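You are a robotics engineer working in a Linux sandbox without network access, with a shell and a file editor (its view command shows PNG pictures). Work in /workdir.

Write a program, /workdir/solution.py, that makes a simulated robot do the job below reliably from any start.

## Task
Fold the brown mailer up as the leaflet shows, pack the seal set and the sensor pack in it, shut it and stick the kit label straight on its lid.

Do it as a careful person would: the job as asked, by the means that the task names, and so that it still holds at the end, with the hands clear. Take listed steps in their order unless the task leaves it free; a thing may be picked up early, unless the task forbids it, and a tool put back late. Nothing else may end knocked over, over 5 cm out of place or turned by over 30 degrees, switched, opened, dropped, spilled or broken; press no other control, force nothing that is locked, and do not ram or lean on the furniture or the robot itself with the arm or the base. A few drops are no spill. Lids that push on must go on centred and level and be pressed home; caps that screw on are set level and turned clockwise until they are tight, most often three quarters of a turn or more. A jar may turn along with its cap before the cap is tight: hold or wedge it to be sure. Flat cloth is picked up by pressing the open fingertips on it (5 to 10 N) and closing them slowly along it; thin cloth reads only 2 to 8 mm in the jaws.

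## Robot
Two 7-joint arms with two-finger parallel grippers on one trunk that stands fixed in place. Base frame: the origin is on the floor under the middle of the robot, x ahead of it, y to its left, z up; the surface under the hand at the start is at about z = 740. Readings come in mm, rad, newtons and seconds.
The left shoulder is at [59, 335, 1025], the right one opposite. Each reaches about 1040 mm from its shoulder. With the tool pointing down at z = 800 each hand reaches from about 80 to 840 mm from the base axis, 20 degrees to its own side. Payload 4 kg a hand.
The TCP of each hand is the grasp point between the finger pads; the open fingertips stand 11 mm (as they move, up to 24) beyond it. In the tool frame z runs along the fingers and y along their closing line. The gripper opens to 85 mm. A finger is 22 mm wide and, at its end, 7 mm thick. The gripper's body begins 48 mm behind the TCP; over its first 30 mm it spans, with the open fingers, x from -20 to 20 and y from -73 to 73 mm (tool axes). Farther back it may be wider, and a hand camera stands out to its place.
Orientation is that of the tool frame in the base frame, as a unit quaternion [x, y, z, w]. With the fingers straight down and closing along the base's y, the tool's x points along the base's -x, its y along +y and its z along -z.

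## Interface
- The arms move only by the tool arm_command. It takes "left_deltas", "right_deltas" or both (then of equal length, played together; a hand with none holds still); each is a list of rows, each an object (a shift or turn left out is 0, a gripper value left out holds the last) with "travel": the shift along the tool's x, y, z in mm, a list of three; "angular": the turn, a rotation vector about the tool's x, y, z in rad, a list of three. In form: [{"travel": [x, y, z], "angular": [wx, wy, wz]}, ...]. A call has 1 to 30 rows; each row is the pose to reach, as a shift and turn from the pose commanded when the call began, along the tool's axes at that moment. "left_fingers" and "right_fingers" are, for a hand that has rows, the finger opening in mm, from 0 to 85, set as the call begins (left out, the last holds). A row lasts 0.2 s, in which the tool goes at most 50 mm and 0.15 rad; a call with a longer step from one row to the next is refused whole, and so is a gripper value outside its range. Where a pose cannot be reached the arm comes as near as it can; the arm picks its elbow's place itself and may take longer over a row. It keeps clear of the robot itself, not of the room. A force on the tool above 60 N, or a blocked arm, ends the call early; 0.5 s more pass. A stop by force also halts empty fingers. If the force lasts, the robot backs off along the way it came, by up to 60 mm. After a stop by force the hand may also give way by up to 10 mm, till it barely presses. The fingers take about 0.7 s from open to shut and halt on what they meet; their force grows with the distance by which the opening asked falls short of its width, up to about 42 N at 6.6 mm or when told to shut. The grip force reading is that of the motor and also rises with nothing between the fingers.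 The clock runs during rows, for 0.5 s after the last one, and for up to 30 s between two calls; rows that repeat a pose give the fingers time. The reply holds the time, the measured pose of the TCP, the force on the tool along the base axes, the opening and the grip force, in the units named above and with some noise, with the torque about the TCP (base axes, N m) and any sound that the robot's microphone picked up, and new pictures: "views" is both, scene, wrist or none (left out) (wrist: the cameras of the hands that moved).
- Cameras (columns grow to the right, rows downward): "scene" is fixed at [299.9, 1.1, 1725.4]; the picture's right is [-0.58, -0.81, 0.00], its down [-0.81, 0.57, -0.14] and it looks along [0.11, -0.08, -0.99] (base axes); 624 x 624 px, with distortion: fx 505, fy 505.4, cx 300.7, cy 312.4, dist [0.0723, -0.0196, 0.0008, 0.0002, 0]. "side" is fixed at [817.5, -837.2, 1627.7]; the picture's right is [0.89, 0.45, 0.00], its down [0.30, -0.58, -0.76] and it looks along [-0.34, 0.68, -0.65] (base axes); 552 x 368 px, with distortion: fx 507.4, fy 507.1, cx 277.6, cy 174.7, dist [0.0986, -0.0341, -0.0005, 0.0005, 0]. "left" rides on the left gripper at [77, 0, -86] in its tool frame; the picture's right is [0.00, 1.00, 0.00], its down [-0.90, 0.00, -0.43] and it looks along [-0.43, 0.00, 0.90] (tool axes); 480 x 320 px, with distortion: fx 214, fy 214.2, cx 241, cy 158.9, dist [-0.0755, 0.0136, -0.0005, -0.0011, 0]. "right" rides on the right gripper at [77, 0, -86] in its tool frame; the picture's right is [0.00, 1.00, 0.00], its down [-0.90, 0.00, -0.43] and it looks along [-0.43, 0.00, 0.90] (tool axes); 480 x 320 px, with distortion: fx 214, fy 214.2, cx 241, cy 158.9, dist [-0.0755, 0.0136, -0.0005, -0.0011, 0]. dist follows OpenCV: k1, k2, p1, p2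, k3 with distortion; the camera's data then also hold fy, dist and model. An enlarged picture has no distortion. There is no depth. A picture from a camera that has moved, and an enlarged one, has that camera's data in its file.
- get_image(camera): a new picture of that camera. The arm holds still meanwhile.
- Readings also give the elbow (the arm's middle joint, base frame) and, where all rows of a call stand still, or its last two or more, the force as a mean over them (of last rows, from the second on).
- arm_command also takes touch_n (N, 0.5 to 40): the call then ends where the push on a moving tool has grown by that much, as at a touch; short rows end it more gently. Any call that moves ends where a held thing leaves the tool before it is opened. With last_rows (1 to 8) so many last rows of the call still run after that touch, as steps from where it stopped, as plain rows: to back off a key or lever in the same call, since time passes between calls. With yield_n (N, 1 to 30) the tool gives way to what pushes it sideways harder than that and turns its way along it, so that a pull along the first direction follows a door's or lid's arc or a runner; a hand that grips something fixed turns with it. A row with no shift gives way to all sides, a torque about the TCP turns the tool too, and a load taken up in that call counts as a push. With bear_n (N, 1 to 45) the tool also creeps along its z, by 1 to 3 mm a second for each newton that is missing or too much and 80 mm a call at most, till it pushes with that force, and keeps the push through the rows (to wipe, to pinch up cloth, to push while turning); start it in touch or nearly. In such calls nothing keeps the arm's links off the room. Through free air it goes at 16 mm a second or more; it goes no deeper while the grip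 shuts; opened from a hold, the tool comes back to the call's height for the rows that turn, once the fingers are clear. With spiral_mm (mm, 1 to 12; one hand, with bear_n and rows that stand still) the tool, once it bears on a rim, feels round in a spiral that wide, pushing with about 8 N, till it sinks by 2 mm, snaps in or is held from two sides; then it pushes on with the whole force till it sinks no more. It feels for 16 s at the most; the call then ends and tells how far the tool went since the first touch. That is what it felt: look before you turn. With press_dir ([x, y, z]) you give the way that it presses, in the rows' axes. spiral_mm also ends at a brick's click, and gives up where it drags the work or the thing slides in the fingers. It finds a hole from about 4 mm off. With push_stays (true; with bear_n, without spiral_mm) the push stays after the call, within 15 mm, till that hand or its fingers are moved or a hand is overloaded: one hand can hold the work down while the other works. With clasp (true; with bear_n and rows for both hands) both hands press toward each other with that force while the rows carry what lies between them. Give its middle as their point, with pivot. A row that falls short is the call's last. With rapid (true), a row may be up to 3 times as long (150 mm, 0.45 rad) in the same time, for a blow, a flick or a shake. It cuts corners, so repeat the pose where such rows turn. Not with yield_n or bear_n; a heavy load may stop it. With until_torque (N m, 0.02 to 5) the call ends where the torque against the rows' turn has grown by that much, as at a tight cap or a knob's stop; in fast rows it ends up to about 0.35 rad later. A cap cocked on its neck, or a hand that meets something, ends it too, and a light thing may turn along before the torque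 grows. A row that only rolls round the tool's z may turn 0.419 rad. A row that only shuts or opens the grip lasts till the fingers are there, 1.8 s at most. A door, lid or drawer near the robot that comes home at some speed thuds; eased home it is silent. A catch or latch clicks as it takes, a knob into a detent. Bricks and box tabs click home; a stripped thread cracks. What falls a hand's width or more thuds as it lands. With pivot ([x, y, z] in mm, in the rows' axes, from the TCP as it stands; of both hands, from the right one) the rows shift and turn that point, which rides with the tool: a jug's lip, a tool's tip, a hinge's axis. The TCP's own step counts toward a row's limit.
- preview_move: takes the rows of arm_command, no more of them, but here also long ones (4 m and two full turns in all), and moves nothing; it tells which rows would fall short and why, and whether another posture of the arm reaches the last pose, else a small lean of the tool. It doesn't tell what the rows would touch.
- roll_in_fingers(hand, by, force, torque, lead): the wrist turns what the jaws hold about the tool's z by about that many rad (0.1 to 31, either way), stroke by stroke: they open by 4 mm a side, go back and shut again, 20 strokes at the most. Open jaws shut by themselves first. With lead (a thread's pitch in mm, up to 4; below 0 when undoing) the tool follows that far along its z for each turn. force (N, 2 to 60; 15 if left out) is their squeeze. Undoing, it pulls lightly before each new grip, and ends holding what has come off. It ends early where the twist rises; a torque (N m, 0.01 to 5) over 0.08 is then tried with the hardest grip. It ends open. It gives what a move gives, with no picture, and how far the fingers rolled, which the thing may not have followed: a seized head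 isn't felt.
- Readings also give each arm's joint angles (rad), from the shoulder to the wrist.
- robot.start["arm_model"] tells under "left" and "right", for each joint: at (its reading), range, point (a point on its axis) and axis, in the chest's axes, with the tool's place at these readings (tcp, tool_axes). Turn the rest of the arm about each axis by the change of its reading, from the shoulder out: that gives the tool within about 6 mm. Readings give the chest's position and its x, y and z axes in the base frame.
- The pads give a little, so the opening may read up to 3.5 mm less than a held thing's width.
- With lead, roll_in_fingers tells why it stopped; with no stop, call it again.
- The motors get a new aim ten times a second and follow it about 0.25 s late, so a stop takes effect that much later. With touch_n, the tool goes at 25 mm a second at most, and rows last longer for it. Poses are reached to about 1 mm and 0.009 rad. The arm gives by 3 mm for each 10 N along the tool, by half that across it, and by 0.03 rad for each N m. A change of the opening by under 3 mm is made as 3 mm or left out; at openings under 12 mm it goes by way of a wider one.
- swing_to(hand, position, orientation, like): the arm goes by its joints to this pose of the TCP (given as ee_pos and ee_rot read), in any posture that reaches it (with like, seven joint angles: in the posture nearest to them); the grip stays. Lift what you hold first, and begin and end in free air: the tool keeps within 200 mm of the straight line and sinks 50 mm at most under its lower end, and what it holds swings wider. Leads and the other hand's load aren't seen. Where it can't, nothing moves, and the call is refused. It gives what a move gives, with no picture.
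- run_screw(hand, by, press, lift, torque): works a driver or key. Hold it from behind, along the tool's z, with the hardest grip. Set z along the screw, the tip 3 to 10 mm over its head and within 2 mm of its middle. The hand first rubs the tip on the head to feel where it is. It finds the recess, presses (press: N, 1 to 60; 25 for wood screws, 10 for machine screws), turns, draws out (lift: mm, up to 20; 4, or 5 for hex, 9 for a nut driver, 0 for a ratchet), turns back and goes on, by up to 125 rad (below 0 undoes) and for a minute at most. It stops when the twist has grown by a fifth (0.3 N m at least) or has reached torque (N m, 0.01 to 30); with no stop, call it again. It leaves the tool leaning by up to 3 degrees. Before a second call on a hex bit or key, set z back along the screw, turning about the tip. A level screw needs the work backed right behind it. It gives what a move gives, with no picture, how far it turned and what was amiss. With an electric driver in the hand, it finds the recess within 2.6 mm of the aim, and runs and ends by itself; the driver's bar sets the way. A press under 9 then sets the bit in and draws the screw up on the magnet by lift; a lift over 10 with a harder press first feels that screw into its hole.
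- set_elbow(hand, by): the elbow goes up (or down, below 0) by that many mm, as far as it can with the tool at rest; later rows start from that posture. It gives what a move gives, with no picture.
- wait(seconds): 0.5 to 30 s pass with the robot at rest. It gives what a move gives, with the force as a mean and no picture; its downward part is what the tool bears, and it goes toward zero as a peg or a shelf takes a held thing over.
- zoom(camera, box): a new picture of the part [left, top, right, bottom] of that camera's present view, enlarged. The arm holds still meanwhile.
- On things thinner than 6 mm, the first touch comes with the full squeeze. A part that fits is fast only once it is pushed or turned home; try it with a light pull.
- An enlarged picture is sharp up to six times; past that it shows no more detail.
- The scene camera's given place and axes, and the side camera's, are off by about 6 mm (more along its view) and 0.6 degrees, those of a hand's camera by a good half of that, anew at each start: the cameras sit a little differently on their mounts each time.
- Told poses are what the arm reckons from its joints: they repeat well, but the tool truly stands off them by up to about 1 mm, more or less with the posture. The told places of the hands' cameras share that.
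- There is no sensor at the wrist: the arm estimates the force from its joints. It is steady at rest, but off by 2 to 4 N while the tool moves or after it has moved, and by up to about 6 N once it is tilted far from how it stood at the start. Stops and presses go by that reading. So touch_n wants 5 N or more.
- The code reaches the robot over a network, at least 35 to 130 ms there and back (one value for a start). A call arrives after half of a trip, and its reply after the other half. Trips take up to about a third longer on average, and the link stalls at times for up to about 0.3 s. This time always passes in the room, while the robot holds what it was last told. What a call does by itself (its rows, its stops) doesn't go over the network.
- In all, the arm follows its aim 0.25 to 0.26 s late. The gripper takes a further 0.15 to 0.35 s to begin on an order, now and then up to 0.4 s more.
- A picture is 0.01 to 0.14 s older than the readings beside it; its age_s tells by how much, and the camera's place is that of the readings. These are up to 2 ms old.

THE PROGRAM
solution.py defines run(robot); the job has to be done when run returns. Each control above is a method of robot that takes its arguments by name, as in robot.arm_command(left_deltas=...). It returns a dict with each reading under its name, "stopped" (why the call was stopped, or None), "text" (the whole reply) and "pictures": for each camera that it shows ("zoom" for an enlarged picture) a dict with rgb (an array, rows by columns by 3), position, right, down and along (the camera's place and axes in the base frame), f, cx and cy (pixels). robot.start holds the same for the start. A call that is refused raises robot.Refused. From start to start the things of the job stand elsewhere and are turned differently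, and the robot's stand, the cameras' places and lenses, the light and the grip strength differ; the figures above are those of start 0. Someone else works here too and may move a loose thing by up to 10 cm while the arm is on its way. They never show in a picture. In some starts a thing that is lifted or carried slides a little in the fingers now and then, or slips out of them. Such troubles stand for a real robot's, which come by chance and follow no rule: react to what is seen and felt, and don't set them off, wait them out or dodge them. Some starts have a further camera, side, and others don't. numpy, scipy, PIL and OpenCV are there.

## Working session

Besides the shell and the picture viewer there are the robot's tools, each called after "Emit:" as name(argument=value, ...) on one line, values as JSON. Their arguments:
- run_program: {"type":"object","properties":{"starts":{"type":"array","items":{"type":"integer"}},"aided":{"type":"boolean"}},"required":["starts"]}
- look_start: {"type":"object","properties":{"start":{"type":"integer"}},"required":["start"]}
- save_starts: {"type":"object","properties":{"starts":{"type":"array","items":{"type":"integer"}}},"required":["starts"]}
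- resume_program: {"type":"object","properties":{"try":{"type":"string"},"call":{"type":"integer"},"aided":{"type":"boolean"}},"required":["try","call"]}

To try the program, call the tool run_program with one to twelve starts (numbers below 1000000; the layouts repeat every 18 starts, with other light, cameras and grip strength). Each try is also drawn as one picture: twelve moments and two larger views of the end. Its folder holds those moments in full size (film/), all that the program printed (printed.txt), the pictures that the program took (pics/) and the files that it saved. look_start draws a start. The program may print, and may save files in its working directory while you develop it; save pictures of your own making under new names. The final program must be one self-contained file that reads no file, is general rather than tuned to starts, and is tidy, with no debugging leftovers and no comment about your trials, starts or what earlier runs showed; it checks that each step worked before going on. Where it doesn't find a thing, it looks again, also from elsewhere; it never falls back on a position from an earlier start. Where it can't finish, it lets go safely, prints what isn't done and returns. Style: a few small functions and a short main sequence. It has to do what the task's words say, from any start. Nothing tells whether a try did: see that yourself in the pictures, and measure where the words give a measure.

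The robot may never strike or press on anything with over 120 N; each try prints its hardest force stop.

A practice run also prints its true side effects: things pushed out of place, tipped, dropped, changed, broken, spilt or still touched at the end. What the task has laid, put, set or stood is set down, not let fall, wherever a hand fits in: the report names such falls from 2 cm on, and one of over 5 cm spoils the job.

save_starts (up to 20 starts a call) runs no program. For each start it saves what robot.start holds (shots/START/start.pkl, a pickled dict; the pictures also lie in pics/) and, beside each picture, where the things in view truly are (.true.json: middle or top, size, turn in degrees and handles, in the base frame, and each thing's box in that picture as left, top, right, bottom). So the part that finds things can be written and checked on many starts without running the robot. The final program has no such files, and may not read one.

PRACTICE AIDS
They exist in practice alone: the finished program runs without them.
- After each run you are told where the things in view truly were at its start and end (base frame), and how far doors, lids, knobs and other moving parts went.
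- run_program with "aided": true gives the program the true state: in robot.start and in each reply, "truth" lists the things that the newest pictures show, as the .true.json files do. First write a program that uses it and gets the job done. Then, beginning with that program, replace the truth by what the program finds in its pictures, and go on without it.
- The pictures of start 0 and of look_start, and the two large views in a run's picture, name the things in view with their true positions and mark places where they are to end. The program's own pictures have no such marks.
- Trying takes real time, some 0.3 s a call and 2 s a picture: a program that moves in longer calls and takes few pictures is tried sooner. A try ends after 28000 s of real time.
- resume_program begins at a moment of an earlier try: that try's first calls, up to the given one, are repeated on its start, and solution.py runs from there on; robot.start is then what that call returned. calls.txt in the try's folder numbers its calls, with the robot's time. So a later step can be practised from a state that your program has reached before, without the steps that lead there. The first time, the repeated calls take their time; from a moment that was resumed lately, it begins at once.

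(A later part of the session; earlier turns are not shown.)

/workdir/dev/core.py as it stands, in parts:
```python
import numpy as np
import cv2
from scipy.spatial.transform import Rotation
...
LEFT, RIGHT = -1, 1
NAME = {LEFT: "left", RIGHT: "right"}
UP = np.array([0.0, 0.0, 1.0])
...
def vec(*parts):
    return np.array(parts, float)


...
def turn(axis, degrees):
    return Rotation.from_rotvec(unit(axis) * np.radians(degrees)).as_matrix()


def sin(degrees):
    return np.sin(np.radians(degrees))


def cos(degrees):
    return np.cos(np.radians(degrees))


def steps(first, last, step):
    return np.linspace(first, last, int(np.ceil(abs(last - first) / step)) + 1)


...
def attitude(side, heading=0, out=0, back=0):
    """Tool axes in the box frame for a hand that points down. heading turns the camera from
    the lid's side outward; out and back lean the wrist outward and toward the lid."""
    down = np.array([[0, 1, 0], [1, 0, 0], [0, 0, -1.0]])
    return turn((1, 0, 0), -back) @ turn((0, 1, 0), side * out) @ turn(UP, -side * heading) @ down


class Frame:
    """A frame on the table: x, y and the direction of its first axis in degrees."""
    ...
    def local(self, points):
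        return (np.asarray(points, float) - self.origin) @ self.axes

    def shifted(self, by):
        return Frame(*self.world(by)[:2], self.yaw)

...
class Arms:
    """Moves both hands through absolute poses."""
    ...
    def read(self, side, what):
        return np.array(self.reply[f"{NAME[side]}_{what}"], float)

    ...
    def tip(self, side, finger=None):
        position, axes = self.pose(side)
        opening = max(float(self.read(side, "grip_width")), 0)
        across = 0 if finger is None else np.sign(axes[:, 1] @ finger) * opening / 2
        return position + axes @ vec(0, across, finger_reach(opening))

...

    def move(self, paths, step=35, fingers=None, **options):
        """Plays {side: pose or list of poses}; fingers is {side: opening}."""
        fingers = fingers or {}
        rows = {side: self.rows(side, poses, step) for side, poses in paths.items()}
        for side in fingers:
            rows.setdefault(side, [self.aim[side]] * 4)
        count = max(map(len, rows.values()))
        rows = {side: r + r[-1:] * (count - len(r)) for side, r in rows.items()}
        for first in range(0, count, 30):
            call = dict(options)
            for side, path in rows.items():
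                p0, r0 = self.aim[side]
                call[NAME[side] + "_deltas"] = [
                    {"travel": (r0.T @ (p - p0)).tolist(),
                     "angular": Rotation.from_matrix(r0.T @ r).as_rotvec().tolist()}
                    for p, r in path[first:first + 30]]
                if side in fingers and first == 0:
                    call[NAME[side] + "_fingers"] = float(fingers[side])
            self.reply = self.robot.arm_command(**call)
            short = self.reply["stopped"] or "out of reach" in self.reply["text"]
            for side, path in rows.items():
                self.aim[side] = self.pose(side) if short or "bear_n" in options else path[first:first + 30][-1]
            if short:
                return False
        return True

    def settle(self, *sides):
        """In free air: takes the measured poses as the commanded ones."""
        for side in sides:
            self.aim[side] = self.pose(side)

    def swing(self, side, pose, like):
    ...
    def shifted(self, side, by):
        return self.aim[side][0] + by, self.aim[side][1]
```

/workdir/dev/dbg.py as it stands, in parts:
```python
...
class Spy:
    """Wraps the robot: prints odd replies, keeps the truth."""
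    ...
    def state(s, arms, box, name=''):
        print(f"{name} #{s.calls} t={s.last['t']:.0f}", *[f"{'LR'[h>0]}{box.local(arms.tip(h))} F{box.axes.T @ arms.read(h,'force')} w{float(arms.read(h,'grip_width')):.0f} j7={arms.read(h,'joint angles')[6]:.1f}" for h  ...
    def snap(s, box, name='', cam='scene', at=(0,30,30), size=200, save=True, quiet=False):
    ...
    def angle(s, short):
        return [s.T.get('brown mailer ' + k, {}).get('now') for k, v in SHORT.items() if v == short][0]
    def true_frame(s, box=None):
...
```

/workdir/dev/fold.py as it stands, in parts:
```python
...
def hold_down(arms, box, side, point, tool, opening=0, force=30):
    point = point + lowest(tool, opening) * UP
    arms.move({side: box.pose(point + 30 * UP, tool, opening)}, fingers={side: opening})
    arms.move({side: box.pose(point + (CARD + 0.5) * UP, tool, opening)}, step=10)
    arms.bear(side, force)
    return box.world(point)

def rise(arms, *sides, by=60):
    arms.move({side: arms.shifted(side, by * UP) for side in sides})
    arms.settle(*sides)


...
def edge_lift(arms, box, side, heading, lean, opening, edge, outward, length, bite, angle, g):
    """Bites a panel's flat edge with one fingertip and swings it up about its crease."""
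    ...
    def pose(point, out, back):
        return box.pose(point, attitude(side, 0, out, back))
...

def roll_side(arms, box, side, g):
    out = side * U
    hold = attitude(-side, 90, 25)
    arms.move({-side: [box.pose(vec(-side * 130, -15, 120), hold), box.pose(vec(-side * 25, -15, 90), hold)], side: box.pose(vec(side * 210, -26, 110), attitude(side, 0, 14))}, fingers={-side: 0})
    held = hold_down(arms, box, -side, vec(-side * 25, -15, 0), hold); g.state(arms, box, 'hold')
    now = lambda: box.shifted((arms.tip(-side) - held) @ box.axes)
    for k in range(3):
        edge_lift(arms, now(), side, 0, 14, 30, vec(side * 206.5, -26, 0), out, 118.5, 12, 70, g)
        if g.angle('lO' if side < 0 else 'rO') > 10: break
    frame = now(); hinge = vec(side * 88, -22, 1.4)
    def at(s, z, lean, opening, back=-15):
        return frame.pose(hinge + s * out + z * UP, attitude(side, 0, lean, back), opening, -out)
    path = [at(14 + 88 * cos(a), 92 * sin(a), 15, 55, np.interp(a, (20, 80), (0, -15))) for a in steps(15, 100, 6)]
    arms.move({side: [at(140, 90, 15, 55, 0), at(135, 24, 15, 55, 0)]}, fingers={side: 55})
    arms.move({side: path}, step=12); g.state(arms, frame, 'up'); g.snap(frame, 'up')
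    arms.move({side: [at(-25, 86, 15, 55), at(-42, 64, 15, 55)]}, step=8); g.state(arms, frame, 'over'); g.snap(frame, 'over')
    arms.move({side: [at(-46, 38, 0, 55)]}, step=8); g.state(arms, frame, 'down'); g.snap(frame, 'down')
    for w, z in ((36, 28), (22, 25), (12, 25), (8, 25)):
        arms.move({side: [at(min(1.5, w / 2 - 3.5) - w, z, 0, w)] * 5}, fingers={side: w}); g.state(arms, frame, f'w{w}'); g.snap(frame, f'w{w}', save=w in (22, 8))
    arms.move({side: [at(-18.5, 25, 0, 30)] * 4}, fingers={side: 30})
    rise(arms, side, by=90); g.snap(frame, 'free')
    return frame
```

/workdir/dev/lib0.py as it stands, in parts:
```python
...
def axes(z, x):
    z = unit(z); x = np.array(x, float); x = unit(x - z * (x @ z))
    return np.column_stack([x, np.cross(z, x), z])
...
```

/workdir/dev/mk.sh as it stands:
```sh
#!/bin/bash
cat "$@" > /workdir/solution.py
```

View /workdir/tmp/sheet.png

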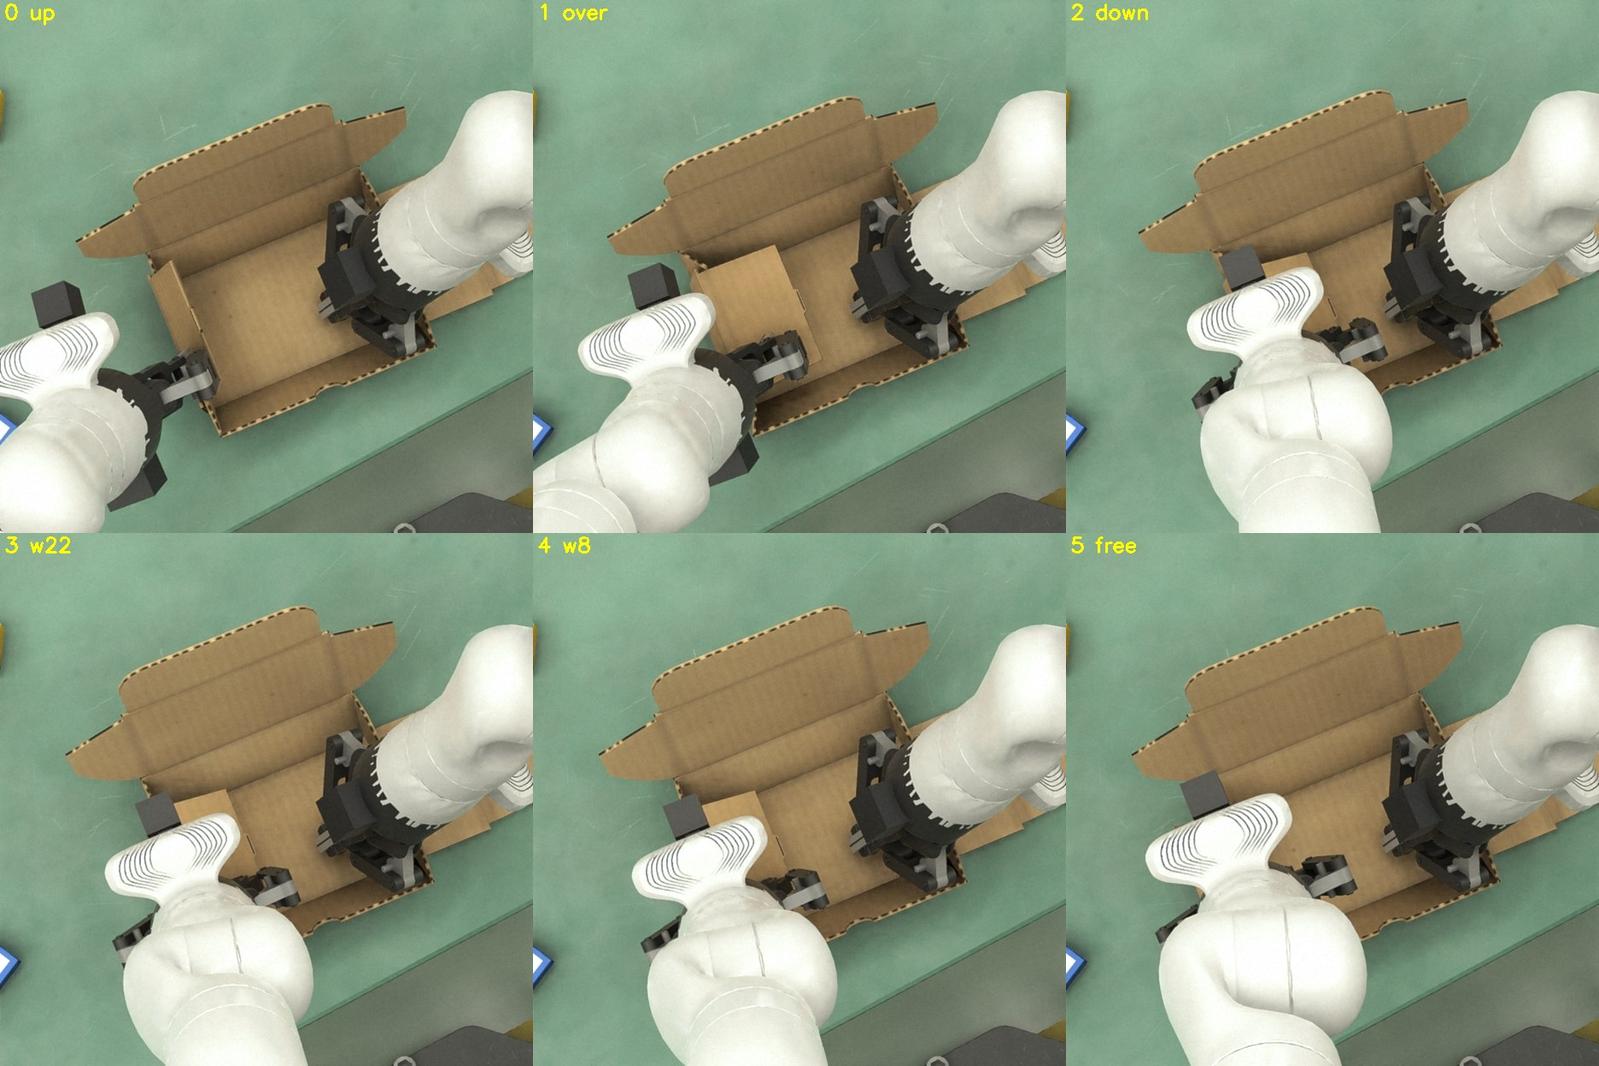

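```bash
cd /workdir/dev; cat > m4.py <<'E'
def run(robot):
    g = Spy(robot); arms = Arms(g); box = g.true_frame(Frame(410, 14, -94)); side = LEFT; out = side * U
    arms.move({}, fingers={RIGHT: 85}); rise(arms, RIGHT, by=20); rise(arms, RIGHT, by=80)
    hold = attitude(-side, 90, 25)
    arms.move({-side: [box.pose(vec(-side * 130, -15, 120), hold), box.pose(vec(-side * 25, -15, 90), hold)], side: box.pose(vec(side * 210, -26, 60), attitude(side, 0, 14))}, fingers={-side: 0, side: 30})
    held = hold_down(arms, box, -side, vec(-side * 25, -15, 0), hold)
    now = lambda: box.shifted((arms.tip(-side) - held) @ box.axes)
    def card():
        g.snap(box, save=False, quiet=True); a, b, c = [g.angle(k) for k in ('lO', 'lT', 'lI')]
        return 57.2 * sin(a) + 6.8 * sin(a + b) + 54.5 * sin(a + b + c)
    for lean, bite, press in ((14, 12, 0), (14, 6, 0), (14, 6, 5), (6, 6, 0), (6, 6, 5), (6, 10, 5), (22, 6, 6), (14, 10, 8), (2, 6, 5), (14, 6, -5), (6, 6, -5)):
        frame = now(); tool = turn(np.cross(UP, out), lean) @ attitude(side, 0)
        at = lambda point: frame.pose(point, tool, 30, out)
        z = lambda: frame.local(arms.tip(side, frame.axes @ out))[2]
        edge = vec(side * 206.5, -26, 7 * sin(lean) - 1); c0 = card()
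        arms.move({side: [at(edge + 10 * out + 25 * UP), at(edge + 10 * out + 4 * UP)]})
        if press < 0: arms.move({side: [at(edge + 6 * out + press * UP), at(edge - (bite + 8) * out + press * UP)]}, step=3)
        else: arms.move({side: [at(edge + 7 * out), at(edge - bite * out), at(edge - bite * out - press * UP)]}, step=3)
        z0 = z(); f = frame.axes.T @ arms.read(side, 'force')
        arms.move({side: [at(edge - bite * out + 17 * UP)]}, step=5); z1, c1 = z(), card()
        arms.move({side: [arms.aim[side]] * 15}); c2 = card()
        print(f'lean {lean} bite {bite} press {press}: rest {c0:.1f} z0 {z0:.1f} F{f} finger {z1:.1f} card {c1:.1f} later {c2:.1f}')
        arms.move({side: [at(edge + 10 * out + 12 * UP), at(edge + 10 * out + 30 * UP), at(edge - 12 * out + 30 * UP), at(edge - 12 * out + 2 * UP), at(edge - 12 * out + 25 * UP)]}, step=12)
E
./mk.sh core.py dbg.py fold.py m4.py
```

```text
(no output)
```

Emit:
resume_program(try="018_start15", call=93, aided=true)

```text
start 15: the program ran to its end; ended at 314 s after 97 calls; force stops 0; side effects: sk box is still touched; picture: runs/020_start15/film.png
truly, at the start (base frame, mm): brown mailer middle [472.0, -23.0, 741.0], turned -107.0 degrees; seal set middle [433.0, 320.0, 748.0], turned -65.0 degrees; brown mailer inside top [476.0, -24.0, 743.0], turned -107.0 degrees; sensor pack middle [667.0, 178.0, 748.0], turned 58.0 degrees; kit label middle [580.0, -322.0, 815.0], turned -102.0 degrees; brown mailer right back ear middle [517.0, -148.0, 741.0], turned to 0.0 degrees (shut 90.0, open 0.0); brown mailer right lid wing middle [597.0, -161.0, 741.0], turned to 0.0 degrees (shut 90.0, open 0.0); brown mailer right outer wall middle [439.0, -135.0, 741.0],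 turned to -0.0 degrees (shut 90.0, open 0.0); brown mailer right wall top middle [430.0, -165.0, 741.0], turned to -0.0 degrees (shut 90.0, open 0.0); brown mailer right inner wall middle [421.0, -195.0, 741.0], turned to -0.0 degrees (shut 90.0, open 0.0); brown mailer back wall middle [549.0, -45.0, 741.0], turned to -0.0 degrees (shut 90.0, open 0.0); brown mailer lid middle [624.0, -68.0, 741.0], turned to -0.0 degrees (shut 90.0, open 0.0); brown mailer right front ear middle [367.0, -103.0, 741.0], turned to -0.0 degrees (shut 90.0, open 0.0); label dispenser middle [663.0, -340.0, 797.0], turned -102.0 degrees; brown mailer tuck flap middle [696.0, -89.0, 741.0], turned to -0.0 degrees (shut 90.0, open 0.0); brown mailer front wall middle [396.0, 0.0, 741.0], turned to 0.0 degrees (shut 90.0, open 0.0)
truly, at the end (base frame, mm): brown mailer middle [412.0, 11.0, 741.0], turned -95.0 degrees; seal set middle [433.0, 320.0, 748.0], turned -65.0 degrees; brown mailer inside top [416.0, 11.0, 743.0], turned -95.0 degrees; sensor pack middle [667.0, 178.0, 748.0], turned 58.0 degrees; kit label middle [580.0, -322.0, 815.0], turned -102.0 degrees; brown mailer left inner wall middle [426.0, 191.0, 742.0], turned to 0.1 degrees (shut 90.0, open 0.0); brown mailer front wall middle [348.0, 16.0, 767.0], turned to 63.6 degrees (shut 90.0, open 0.0); brown mailer right front ear middle [362.0, -71.0, 776.0], turned to 87.8 degrees (shut 90.0, open 0.0); brown mailer left wall top middle [424.0, 160.0, 742.0], turned to -0.0 degrees (shut 90.0, open 0.0); brown mailer right back ear middle [444.0, -78.0, 774.0], turned to 84.9 degrees (shut 90.0, open 0.0); brown mailer back wall middle [472.0, 6.0, 769.0], turned to 71.5 degrees (shut 90.0, open 0.0); brown mailer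 left outer wall middle [421.0, 128.0, 741.0], turned to 0.0 degrees (shut 90.0, open 0.0); brown mailer right outer wall middle [402.0, -105.0, 742.0], turned to 1.0 degrees (shut 90.0, open 0.0); brown mailer left front ear middle [375.0, 104.0, 776.0], turned to 78.6 degrees (shut 90.0, open 0.0); brown mailer left back ear middle [457.0, 95.0, 774.0], turned to 85.7 degrees (shut 90.0, open 0.0); brown mailer right wall top middle [400.0, -137.0, 742.0], turned to -0.5 degrees (shut 90.0, open 0.0)
truly, parts that move: brown mailer right back ear turns from 90 (shut) to 0 (open) degrees: 0 at the start, 0 to 85.1 on the way, 84.9 at the end; brown mailer right lid wing turns from 90 (shut) to 0 (open) degrees: 0 at the start, 0 to 0.1 on the way, 0.1 at the end; brown mailer right outer wall turns from 90 (shut) to 0 (open) degrees: -0 at the start, -0 to 1 on the way, 1 at the end; brown mailer right wall top turns from 90 (shut) to 0 (open) degrees: -0 at the start, -0.7 to -0 on the way, -0.5 at the end; brown mailer right inner wall turns from 90 (shut) to 0 (open) degrees: -0 at the start, -0 to 0.7 on the way, 0.5 at the end; brown mailer back wall turns from 90 (shut) to 0 (open) degrees: -0 at the start, -0 to 71.5 on the way, 71.5 at the end; brown mailer lid turns from 90 (shut) to 0 (open) degrees: -0 at the start, -0 to 10.2 on the way, 10.2 at the end; brown mailer right front ear turns from 90 (shut) to 0 (open) degrees: -0 at the start, -0 to 88 on the way, 87.8 at the end
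   !#4 stopped in row 1 (right hand): the held thing left the tool; the commanded pose is now the measured one
lean 14 bite 12 press 0: rest 1.0 z0 0.8 F[-17.   -1.8   1.3] finger 18.3 card 18.4 later 18.4
lean 14 bite 6 press 0: rest 1.0 z0 1.3 F[-7.3  0.1 -0.8] finger 17.5 card 17.1 later 17.4
lean 14 bite 6 press 5: rest 0.7 z0 0.7 F[-8.8 -3.8 12.7] finger 17.8 card 17.4 later 17.4
lean 6 bite 6 press 0: rest 0.7 z0 0.2 F[-8.6 -1.7  2. ] finger 16.3 card 16.8 later 17.1
   !#45 stopped in row 4 (left hand): the held thing left the tool; the commanded pose is now the measured one
lean 6 bite 6 press 5: rest 1.0 z0 0.1 F[-9.7 -3.  12. ] finger 8.9 card 9.6 later 9.8
   !#53 stopped in row 4 (left hand): the held thing left the tool; the commanded pose is now the measured one
lean 6 bite 10 press 5: rest 0.8 z0 -0.0 F[-15.8  -2.4  11.8] finger 8.1 card 8.7 later 8.5
lean 22 bite 6 press 6: rest 1.1 z0 1.4 F[-9.3 -3.6 14.8] finger 18.3 card 17.7 later 17.5
lean 14 bite 10 press 8: rest 0.9 z0 0.6 F[-17.8  -5.7  20.4] finger 18.0 card 18.1 later 18.1
   !#77 stopped in row 4 (left hand): the held thing left the tool; the commanded pose is now the measured one
lean 2 bite 6 press 5: rest 0.7 z0 0.1 F[-11.7  -1.3  15.2] finger 10.5 card 10.5 later 10.7
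lean 14 bite 6 press -5: rest 1.5 z0 0.8 F[-20.6  -2.6  12.4] finger 17.7 card 18.3 later 18.3
lean 6 bite 6 press -5: rest 0.3 z0 -0.1 F[-21.2  -1.4  13.1] finger 16.6 card 16.6 later 16.6
```

```bash
cd /workdir/dev; python3 - <<'E'
s=open('core.py').read()
a=s.index("    def move(self"); b=s.index("    def settle(")
s=s[:a]+'''    def move(self, paths, step=35, fingers=None, **options):
        """Plays {side: pose or list of poses}; fingers is {side: opening}. False if it ended early."""
        fingers = fingers or {}
        rows = {side: self.rows(side, poses, step) for side, poses in paths.items()}
        for side in fingers:
            rows.setdefault(side, [self.aim[side]] * 4)
        count = max(map(len, rows.values()))
        rows = {side: r + r[-1:] * (count - len(r)) for side, r in rows.items()}
        for first in range(0, count, 30):
            call = dict(options)
            for side, path in rows.items():
                p0, r0 = self.aim[side]
                call[NAME[side] + "_deltas"] = [
                    {"travel": (r0.T @ (p - p0)).tolist(),
                     "angular": Rotation.from_matrix(r0.T @ r).as_rotvec().tolist()}
                    for p, r in path[first:first + 30]]
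                if side in fingers and first == 0:
                    call[NAME[side] + "_fingers"] = float(fingers[side])
            self.reply = self.robot.arm_command(**call)
            short = self.reply["stopped"] or "out of reach" in self.reply["text"]
            for side, path in rows.items():
                self.aim[side] = self.pose(side) if short or "bear_n" in options else path[first:first + 30][-1]
            let_go = re.search(r"in row (\\d+).*held thing left", self.reply["text"])
            if let_go:
                done = min(first + int(let_go[1]), count - 1)
                return self.move({side: path[done:] for side, path in rows.items()}, step, **options)
            if short:
                return False
        return True

'''+s[b:]
s=s.replace("import numpy as np\n","import re\n\nimport numpy as np\n",1)
open('core.py','w').write(s)
s=open('fold.py').read()
s=s[:s.index('def roll_side(')]+'''def nudge_wall(arms, box, side, end, angle, g):
    """Pushes the front or back wall up to an angle from outside."""
    tool = attitude(side, 0, 40, 10)
    def at(u, gap, z=42):
        return box.pose(vec(side * u, end * (65 + z / np.tan(np.radians(angle)) + gap), z), tool)
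    arms.move({side: [at(170, 35, 110), at(130, 35, 60), at(68, 35)]}, fingers={side: 0})
    arms.move({side: at(68, 0)}, step=8); g.snap(box, 'nudge', save=False)
    arms.move({side: [at(68, 30), at(130, 35, 60), at(170, 35, 110)]}); g.snap(box, 'nudge', save=False)

def roll_side(arms, box, side, g):
    out = side * U; k = 'l' if side < 0 else 'r'
    hold = attitude(-side, 90, 22)
    arms.move({-side: [box.pose(vec(-side * 130, -8, 120), hold), box.pose(vec(-side * 28, -8, 90), hold)], side: box.pose(vec(side * 200, -26, 110), attitude(side, 0, 14))}, fingers={-side: 0})
    held = hold_down(arms, box, -side, vec(-side * 28, -8, 0), hold); g.state(arms, box, 'hold')
    now = lambda: box.shifted((arms.tip(-side) - held) @ box.axes)
    edge_lift(arms, now(), side, 0, 14, 30, vec(side * 206.5, -25, 0), out, 60, 8, 40, g)
    frame = now(); hinge = vec(side * 88, -24, 1.4)
    def at(s, z, lean, opening, finger, back=0):
        return frame.pose(hinge + s * out + z * UP, attitude(side, 0, lean, back), opening, finger * out)
    top = lambda a, w: at(52 + 61.5 * cos(a), max(61.5 * sin(a) - 19, 1.5), 14, w, 1)
    arms.move({side: [at(128, 40, 14, 46, 1), at(126, 2, 14, 46, 1)]}, fingers={side: 46})
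    arms.move({side: [top(a, 46) for a in steps(15, 75, 5)]}, step=6); g.state(arms, frame, 'top75'); g.snap(frame, 'top75', save=False)
    arms.move({side: [top(75, 24)] * 3 + [at(58 + 44 * cos(a), 44 * sin(a), 14, 24, 1) for a in steps(80, 105, 5)]}, fingers={side: 24}, step=6); g.snap(frame, 'top105')
    arms.move({side: [at(68 * cos(a), 68 * sin(a), 14, 24, 1, np.interp(a, (50, 100), (0, -12))) for a in steps(45, 120, 5)]}, step=6); g.state(arms, frame, 'L'); g.snap(frame, 'L')
    arms.move({side: [at(-10, 88, 14, 24, 1, -12), at(30, 100, 14, 24, 1, -12), at(45, 125, 14, 24, 1, -12)]}); g.snap(frame, 'free')
    push = lambda s, z, lean=15, w=55: at(s, z, lean, w, -1, -15)
    arms.move({side: [push(85, 125), push(85, 85)]}, fingers={side: 55})
    arms.move({side: [push(45, 85), push(0, 88), push(-25, 80)]}, step=10); g.state(arms, frame, 'up'); g.snap(frame, 'up')
    arms.move({side: [push(-44, 64)]}, step=8); g.state(arms, frame, 'over'); g.snap(frame, 'over')
    arms.move({side: [push(-50, 52), push(-50, 38, 0)]}, step=8); g.state(arms, frame, 'down'); g.snap(frame, 'down')
    for w, z in ((36, 28), (22, 25), (12, 25), (8, 25)):
        arms.move({side: [push(min(1.5, w / 2 - 3.5) - w, z, 0, w)] * 5}, fingers={side: w}); g.state(arms, frame, f'w{w}'); g.snap(frame, f'w{w}', save=w == 8)
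    arms.move({side: [push(-18.5, 25, 0, 30)] * 4}, fingers={side: 30})
    rise(arms, side, by=90); g.snap(frame, 'free')
    return frame
'''
open('fold.py','w').write(s)
E
cat > m3.py <<'E'
def run(robot):
    g = Spy(robot); arms = Arms(g); box = g.true_frame(Frame(410, 14, -94))
    nudge_wall(arms, box, LEFT, 1, 82, g); nudge_wall(arms, box, LEFT, -1, 90, g)
    rise(arms, RIGHT, by=100); print('#', g.calls)
    roll_side(arms, box, LEFT, g)
E
./mk.sh core.py dbg.py fold.py m3.py
```

```text
(no output)
```

Emit:
resume_program(try="018_start15", call=93, aided=true)

```text
start 15: the program ran to its end; ended at 234 s after 51 calls; force stops 0; side effects: sk box is still touched; picture: runs/021_start15/film.png
truly, at the start (base frame, mm): brown mailer middle [472.0, -23.0, 741.0], turned -107.0 degrees; seal set middle [433.0, 320.0, 748.0], turned -65.0 degrees; brown mailer inside top [476.0, -24.0, 743.0], turned -107.0 degrees; sensor pack middle [667.0, 178.0, 748.0], turned 58.0 degrees; kit label middle [580.0, -322.0, 815.0], turned -102.0 degrees; brown mailer right back ear middle [517.0, -148.0, 741.0], turned to 0.0 degrees (shut 90.0, open 0.0); brown mailer right lid wing middle [597.0, -161.0, 741.0], turned to 0.0 degrees (shut 90.0, open 0.0); brown mailer right outer wall middle [439.0, -135.0, 741.0], turned to -0.0 degrees (shut 90.0, open 0.0); brown mailer right wall top middle [430.0, -165.0, 741.0], turned to -0.0 degrees (shut 90.0, open 0.0); brown mailer right inner wall middle [421.0, -195.0, 741.0], turned to -0.0 degrees (shut 90.0, open 0.0); brown mailer back wall middle [549.0, -45.0, 741.0], turned to -0.0 degrees (shut 90.0, open 0.0); brown mailer lid middle [624.0, -68.0, 741.0], turned to -0.0 degrees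 (shut 90.0, open 0.0); brown mailer right front ear middle [367.0, -103.0, 741.0], turned to -0.0 degrees (shut 90.0, open 0.0); label dispenser middle [663.0, -340.0, 797.0], turned -102.0 degrees; brown mailer tuck flap middle [696.0, -89.0, 741.0], turned to -0.0 degrees (shut 90.0, open 0.0); brown mailer front wall middle [396.0, 0.0, 741.0], turned to 0.0 degrees (shut 90.0, open 0.0)
truly, at the end (base frame, mm): brown mailer middle [411.0, 14.0, 741.0], turned -95.0 degrees; seal set middle [433.0, 320.0, 748.0], turned -65.0 degrees; brown mailer inside top [415.0, 14.0, 743.0], turned -95.0 degrees; sensor pack middle [667.0, 178.0, 748.0], turned 58.0 degrees; kit label middle [580.0, -322.0, 815.0], turned -102.0 degrees; brown mailer right front ear middle [370.0, -68.0, 772.0], turned to 88.0 degrees (shut 90.0, open 0.0); brown mailer front wall middle [356.0, 19.0, 769.0], turned to 81.2 degrees (shut 90.0, open 0.0); brown mailer right back ear middle [436.0, -75.0, 771.0], turned to 85.1 degrees (shut 90.0, open 0.0); brown mailer back wall middle [466.0, 9.0, 770.0], turned to 82.4 degrees (shut 90.0, open 0.0); brown mailer left inner wall middle [420.0, 112.0, 804.0], turned to 61.1 degrees (shut 90.0, open 0.0); brown mailer right outer wall middle [401.0, -102.0, 742.0], turned to 0.2 degrees (shut 90.0, open 0.0); brown mailer left lid wing middle [477.0, 106.0, 848.0], turned to 0.9 degrees (shut 90.0, open 0.0); brown mailer left wall top middle [423.0, 138.0, 789.0], turned to 43.6 degrees (shut 90.0, open 0.0); brown mailer left front ear middle [386.0, 103.0, 772.0], turned to 87.0 degrees (shut 90.0, open 0.0); brown mailer lid middle [468.0, 9.0, 848.0], turned to 10.2 degrees (shut 90.0, open 0.0); brown mailer right wall top middle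 [398.0, -134.0, 742.0], turned to -0.6 degrees (shut 90.0, open 0.0)
truly, parts that move: brown mailer right back ear turns from 90 (shut) to 0 (open) degrees: 0 at the start, 0 to 85.1 on the way, 85.1 at the end; brown mailer right lid wing turns from 90 (shut) to 0 (open) degrees: 0 at the start, 0 to 0.1 on the way, 0.1 at the end; brown mailer right outer wall turns from 90 (shut) to 0 (open) degrees: -0 at the start, -0 to 0.2 on the way, 0.2 at the end; brown mailer right wall top turns from 90 (shut) to 0 (open) degrees: -0 at the start, -0.7 to -0 on the way, -0.6 at the end; brown mailer right inner wall turns from 90 (shut) to 0 (open) degrees: -0 at the start, -0 to 0.7 on the way, 0.6 at the end; brown mailer back wall turns from 90 (shut) to 0 (open) degrees: -0 at the start, -0 to 82.4 on the way, 82.4 at the end; brown mailer lid turns from 90 (shut) to 0 (open) degrees: -0 at the start, -0 to 10.2 on the way, 10.2 at the end; brown mailer right front ear turns from 90 (shut) to 0 (open) degrees: -0 at the start, -0 to 88 on the way, 88 at the end
] F[ 3.8 -1.6 30. ] w0 j7=-1.3
felt -1.2384860962261257
lift #21 t=200 L[-176.7  -26.    41.2] F[-8.2 -2.5  3.8] w31 j7=0.1 R[28.  -7.8  6.3] F[ 3.4 -1.2 29.4] w0 j7=-1.3
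  [-1 lift] base[0.7 1.7 1. ] dyaw0 tilt0 F=81 B=82 lid=10 lfe=79 rfe=88 rbe=85 lT=14 lI=26
  [-1 free] base[0.7 1.7 1. ] dyaw0 tilt0 F=81 B=82 lid=10 lfe=79 rfe=88 rbe=85 lI=7
top75 #26 t=206 L[-134.   -24.9   48.9] F[-1.5 -0.7  0.7] w46 j7=0.0 R[28.  -7.9  6.3] F[ 3.7 -1.6 29.5] w0 j7=-1.3
  [-1 top75] base[0.7 1.5 1. ] dyaw0 tilt0 F=81 B=82 lfe=79 rfe=88 lbe=86 rbe=85 lO=15 lT=28 lI=30
  [0 top105] base[0.7 1.5 1. ] dyaw0 tilt0 F=81 B=82 lfe=79 rfe=88 lbe=86 rbe=85 lO=16 lT=65 lI=29
L #30 t=213 L[-41.2 -25.4  65.1] F[ 0.1 -1.6  2.2] w24 j7=-0.2 R[27.9 -7.7  6.3] F[ 3.3 -1.  29.5] w0 j7=-1.3
  [1 L] base[0.7 1.5 1. ] dyaw0 tilt0 F=79 B=82 lid=10 lfe=96 rfe=88 lbe=89 rbe=85 lO=89 lT=78 lI=18
  [2 free] base[0.7 1.5 1. ] dyaw0 tilt0 F=79 B=82 lid=10 rfe=88 rbe=85 lT=40 lI=2
up #35 t=220 L[-89.  -23.5  75.5] F[-0.9 -1.9  0.6] w56 j7=0.3 R[27.6 -7.8  6.4] F[ 3.  -0.8 29.7] w0 j7=-1.3
  [3 up] base[0.7 1.5 1. ] dyaw0 tilt0 F=79 B=82 lfe=89 rfe=88 lbe=89 rbe=85 lO=87 lT=57 lI=5
over #37 t=221 L[-70.4 -23.1  59.9] F[-0.4 -0.1  0.5] w56 j7=0.2 R[27.6 -7.8  6.4] F[ 3.  -0.7 29.9] w0 j7=-1.3
  [4 over] base[0.7 1.5 1. ] dyaw0 tilt0 F=80 B=82 lfe=94 rfe=88 lbe=90 rbe=85 lO=90 lT=72 lI=13
down #39 t=223 L[-65.1 -24.4  41.1] F[ 1.1 -0.7  1.1] w56 j7=-0.1 R[27.6 -7.7  6.4] F[ 3.3 -0.7 30.9] w0 j7=-1.3
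  [5 down] base[0.7 1.5 1. ] dyaw0 tilt0 F=80 B=82 lfe=95 rfe=88 lbe=90 rbe=85 lO=90 lT=78 lI=39
w36 #41 t=225 L[-71.5 -24.4  30.4] F[-2.3  0.5  1.2] w36 j7=-0.1 R[27.5 -7.7  6.4] F[ 2.9 -0.8 29.5] w0 j7=-1.3
  [5 w36] base[0.7 1.5 1. ] dyaw0 tilt0 F=81 B=82 lfe=93 rfe=88 lbe=89 rbe=85 lO=89 lT=78 lI=61
w22 #43 t=226 L[-78.6 -24.7  27.4] F[-1.2 -0.4  1.9] w22 j7=-0.1 R[27.5 -7.7  6.4] F[ 2.8 -0.8 29.4] w0 j7=-1.3
  [5 w22] base[0.7 1.5 1. ] dyaw0 tilt0 F=81 B=82 lfe=91 rfe=88 lbe=89 rbe=85 lO=89 lT=78 lI=82
w12 #45 t=228 L[-82.8 -24.8  27.6] F[ 1.3 -1.9  1.6] w14 j7=-0.1 R[27.5 -7.6  6.4] F[ 2.8 -0.9 29.4] w0 j7=-1.3
  [5 w12] base[0.7 1.5 1. ] dyaw0 tilt0 F=81 B=82 lfe=89 rfe=88 lbe=89 rbe=85 lO=89 lT=73 lI=99
w8 #47 t=231 L[-84.8 -24.7  27.8] F[ 0.9 -0.3  2.7] w9 j7=-0.1 R[27.4 -7.6  6.4] F[ 2.8 -0.8 29.5] w0 j7=-1.3
  [6 w8] base[0.7 1.5 1. ] dyaw0 tilt0 F=81 B=82 lfe=90 rfe=88 lbe=90 rbe=85 lO=90 lT=70 lI=110
  [7 free] base[0.7 1.5 1. ] dyaw0 tilt0 F=81 B=82 lid=10 lfe=87 rfe=88 rbe=85 lT=44 lI=61
```

```bash
cd /workdir; ls; ls dev runs; cat dev/mk.sh; cat dev/core.py
```

```text
dev
pics
runs
shots
solution.py
start0
tmp
dev:
c1.py
c2.py
c3.py
c4.py
core.py
dbg.py
e1.py
e2.py
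e3.py
e4.py
e5.py
e6.py
e7.py
f1.py
fold.py
geom.py
lib0.py
m1.py
m2.py
m3.py
m4.py
mk.sh
sheet.py

runs:
002_start7
003_start8
004_start15
005_start15
006_start15
007_start8
008_start8
009_start15
010_start15
011_start15
012_start15
013_start15
014_start15
015_start15
016_start15
017_start15
018_start15
019_start15
020_start15
021_start15
#!/bin/bash
cat "$@" > /workdir/solution.py
import re

import numpy as np
import cv2
from scipy.spatial.transform import Rotation

TABLE = 740.0
CARD = 2.8
LEFT, RIGHT = -1, 1
NAME = {LEFT: "left", RIGHT: "right"}
UP = np.array([0.0, 0.0, 1.0])


class Failed(Exception):
    """A step could not be done."""


def vec(*parts):
    return np.array(parts, float)


def unit(v):
    return np.asarray(v, float) / np.linalg.norm(v)


def turn(axis, degrees):
    return Rotation.from_rotvec(unit(axis) * np.radians(degrees)).as_matrix()


def sin(degrees):
    return np.sin(np.radians(degrees))


def cos(degrees):
    return np.cos(np.radians(degrees))


def steps(first, last, step):
    return np.linspace(first, last, int(np.ceil(abs(last - first) / step)) + 1)


def finger_reach(opening):
    """How far the fingertips stand beyond the TCP."""
    return np.sqrt(57.5 ** 2 - (opening / 2 - 5.5) ** 2) - 33


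def attitude(side, heading=0, out=0, back=0):
    """Tool axes in the box frame for a hand that points down. heading turns the camera from
    the lid's side outward; out and back lean the wrist outward and toward the lid."""
    down = np.array([[0, 1, 0], [1, 0, 0], [0, 0, -1.0]])
    return turn((1, 0, 0), -back) @ turn((0, 1, 0), side * out) @ turn(UP, -side * heading) @ down


class Frame:
    """A frame on the table: x, y and the direction of its first axis in degrees."""

    def __init__(self, x, y, yaw):
        self.x, self.y, self.yaw = x, y, yaw
        self.origin = vec(x, y, TABLE)
        self.axes = turn(UP, yaw)

    def world(self, points):
        return self.origin + np.asarray(points, float) @ self.axes.T

    def local(self, points):
        return (np.asarray(points, float) - self.origin) @ self.axes

    def shifted(self, by):
        return Frame(*self.world(by)[:2], self.yaw)

    def pose(self, point, tool, opening=0, finger=None):
        """The TCP pose that puts the middle of the fingertips at a point or, with a direction
        given as finger, the inner tip edge of the finger on that side."""
        offset = vec(0, 0, finger_reach(opening))
        if finger is not None:
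            offset[1] = np.sign(tool[:, 1] @ finger) * opening / 2
        return self.world(point - tool @ offset), self.axes @ tool


class Arms:
    """Moves both hands through absolute poses."""

    def __init__(self, robot):
        self.robot = robot
        self.reply = robot.start
        self.aim = {side: self.pose(side) for side in NAME}

    def read(self, side, what):
        return np.array(self.reply[f"{NAME[side]}_{what}"], float)

    def pose(self, side):
        return self.read(side, "ee_pos"), Rotation.from_quat(self.read(side, "ee_rot")).as_matrix()

    def tip(self, side, finger=None):
        position, axes = self.pose(side)
        opening = max(float(self.read(side, "grip_width")), 0)
        across = 0 if finger is None else np.sign(axes[:, 1] @ finger) * opening / 2
        return position + axes @ vec(0, across, finger_reach(opening))

    def rows(self, side, poses, step):
        rows, (p0, r0) = [], self.aim[side]
        for p, r in poses if isinstance(poses, list) else [poses]:
            swing = Rotation.from_matrix(r0.T @ r).as_rotvec()
            count = int(np.ceil(max(np.linalg.norm(p - p0) / step, np.linalg.norm(swing) / 0.13, 1e-6)))
            for share in np.arange(1, count + 1) / count:
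                rows.append((p0 + share * (p - p0), r0 @ Rotation.from_rotvec(share * swing).as_matrix()))
            p0, r0 = p, r
        return rows

    def move(self, paths, step=35, fingers=None, **options):
        """Plays {side: pose or list of poses}; fingers is {side: opening}. False if it ended early."""
        fingers = fingers or {}
        rows = {side: self.rows(side, poses, step) for side, poses in paths.items()}
        for side in fingers:
            rows.setdefault(side, [self.aim[side]] * 4)
        count = max(map(len, rows.values()))
        rows = {side: r + r[-1:] * (count - len(r)) for side, r in rows.items()}
        for first in range(0, count, 30):
            call = dict(options)
            for side, path in rows.items():
                p0, r0 = self.aim[side]
                call[NAME[side] + "_deltas"] = [
                    {"travel": (r0.T @ (p - p0)).tolist(),
                     "angular": Rotation.from_matrix(r0.T @ r).as_rotvec().tolist()}
                    for p, r in path[first:first + 30]]
                if side in fingers and first == 0:
                    call[NAME[side] + "_fingers"] = float(fingers[side])
            self.reply = self.robot.arm_command(**call)
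            short = self.reply["stopped"] or "out of reach" in self.reply["text"]
            for side, path in rows.items():
                self.aim[side] = self.pose(side) if short or "bear_n" in options else path[first:first + 30][-1]
            let_go = re.search(r"in row (\d+).*held thing left", self.reply["text"])
            if let_go:
                done = min(first + int(let_go[1]), count - 1)
                return self.move({side: path[done:] for side, path in rows.items()}, step, **options)
            if short:
                return False
        return True

    def settle(self, *sides):
        """In free air: takes the measured poses as the commanded ones."""
        for side in sides:
            self.aim[side] = self.pose(side)

    def swing(self, side, pose, like):
        self.reply = self.robot.swing_to(hand=NAME[side], position=pose[0].tolist(), like=list(like),
                                         orientation=Rotation.from_matrix(pose[1]).as_quat().tolist())
        self.settle(side)

    def bear(self, side, force):
        """Presses straight down and stays so."""
        down = self.aim[side][1].T @ -UP
        self.move({side: [self.aim[side]] * 8}, bear_n=force, push_stays=True, press_dir=down.tolist())

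    def shifted(self, side, by):
        return self.aim[side][0] + by, self.aim[side][1]
```

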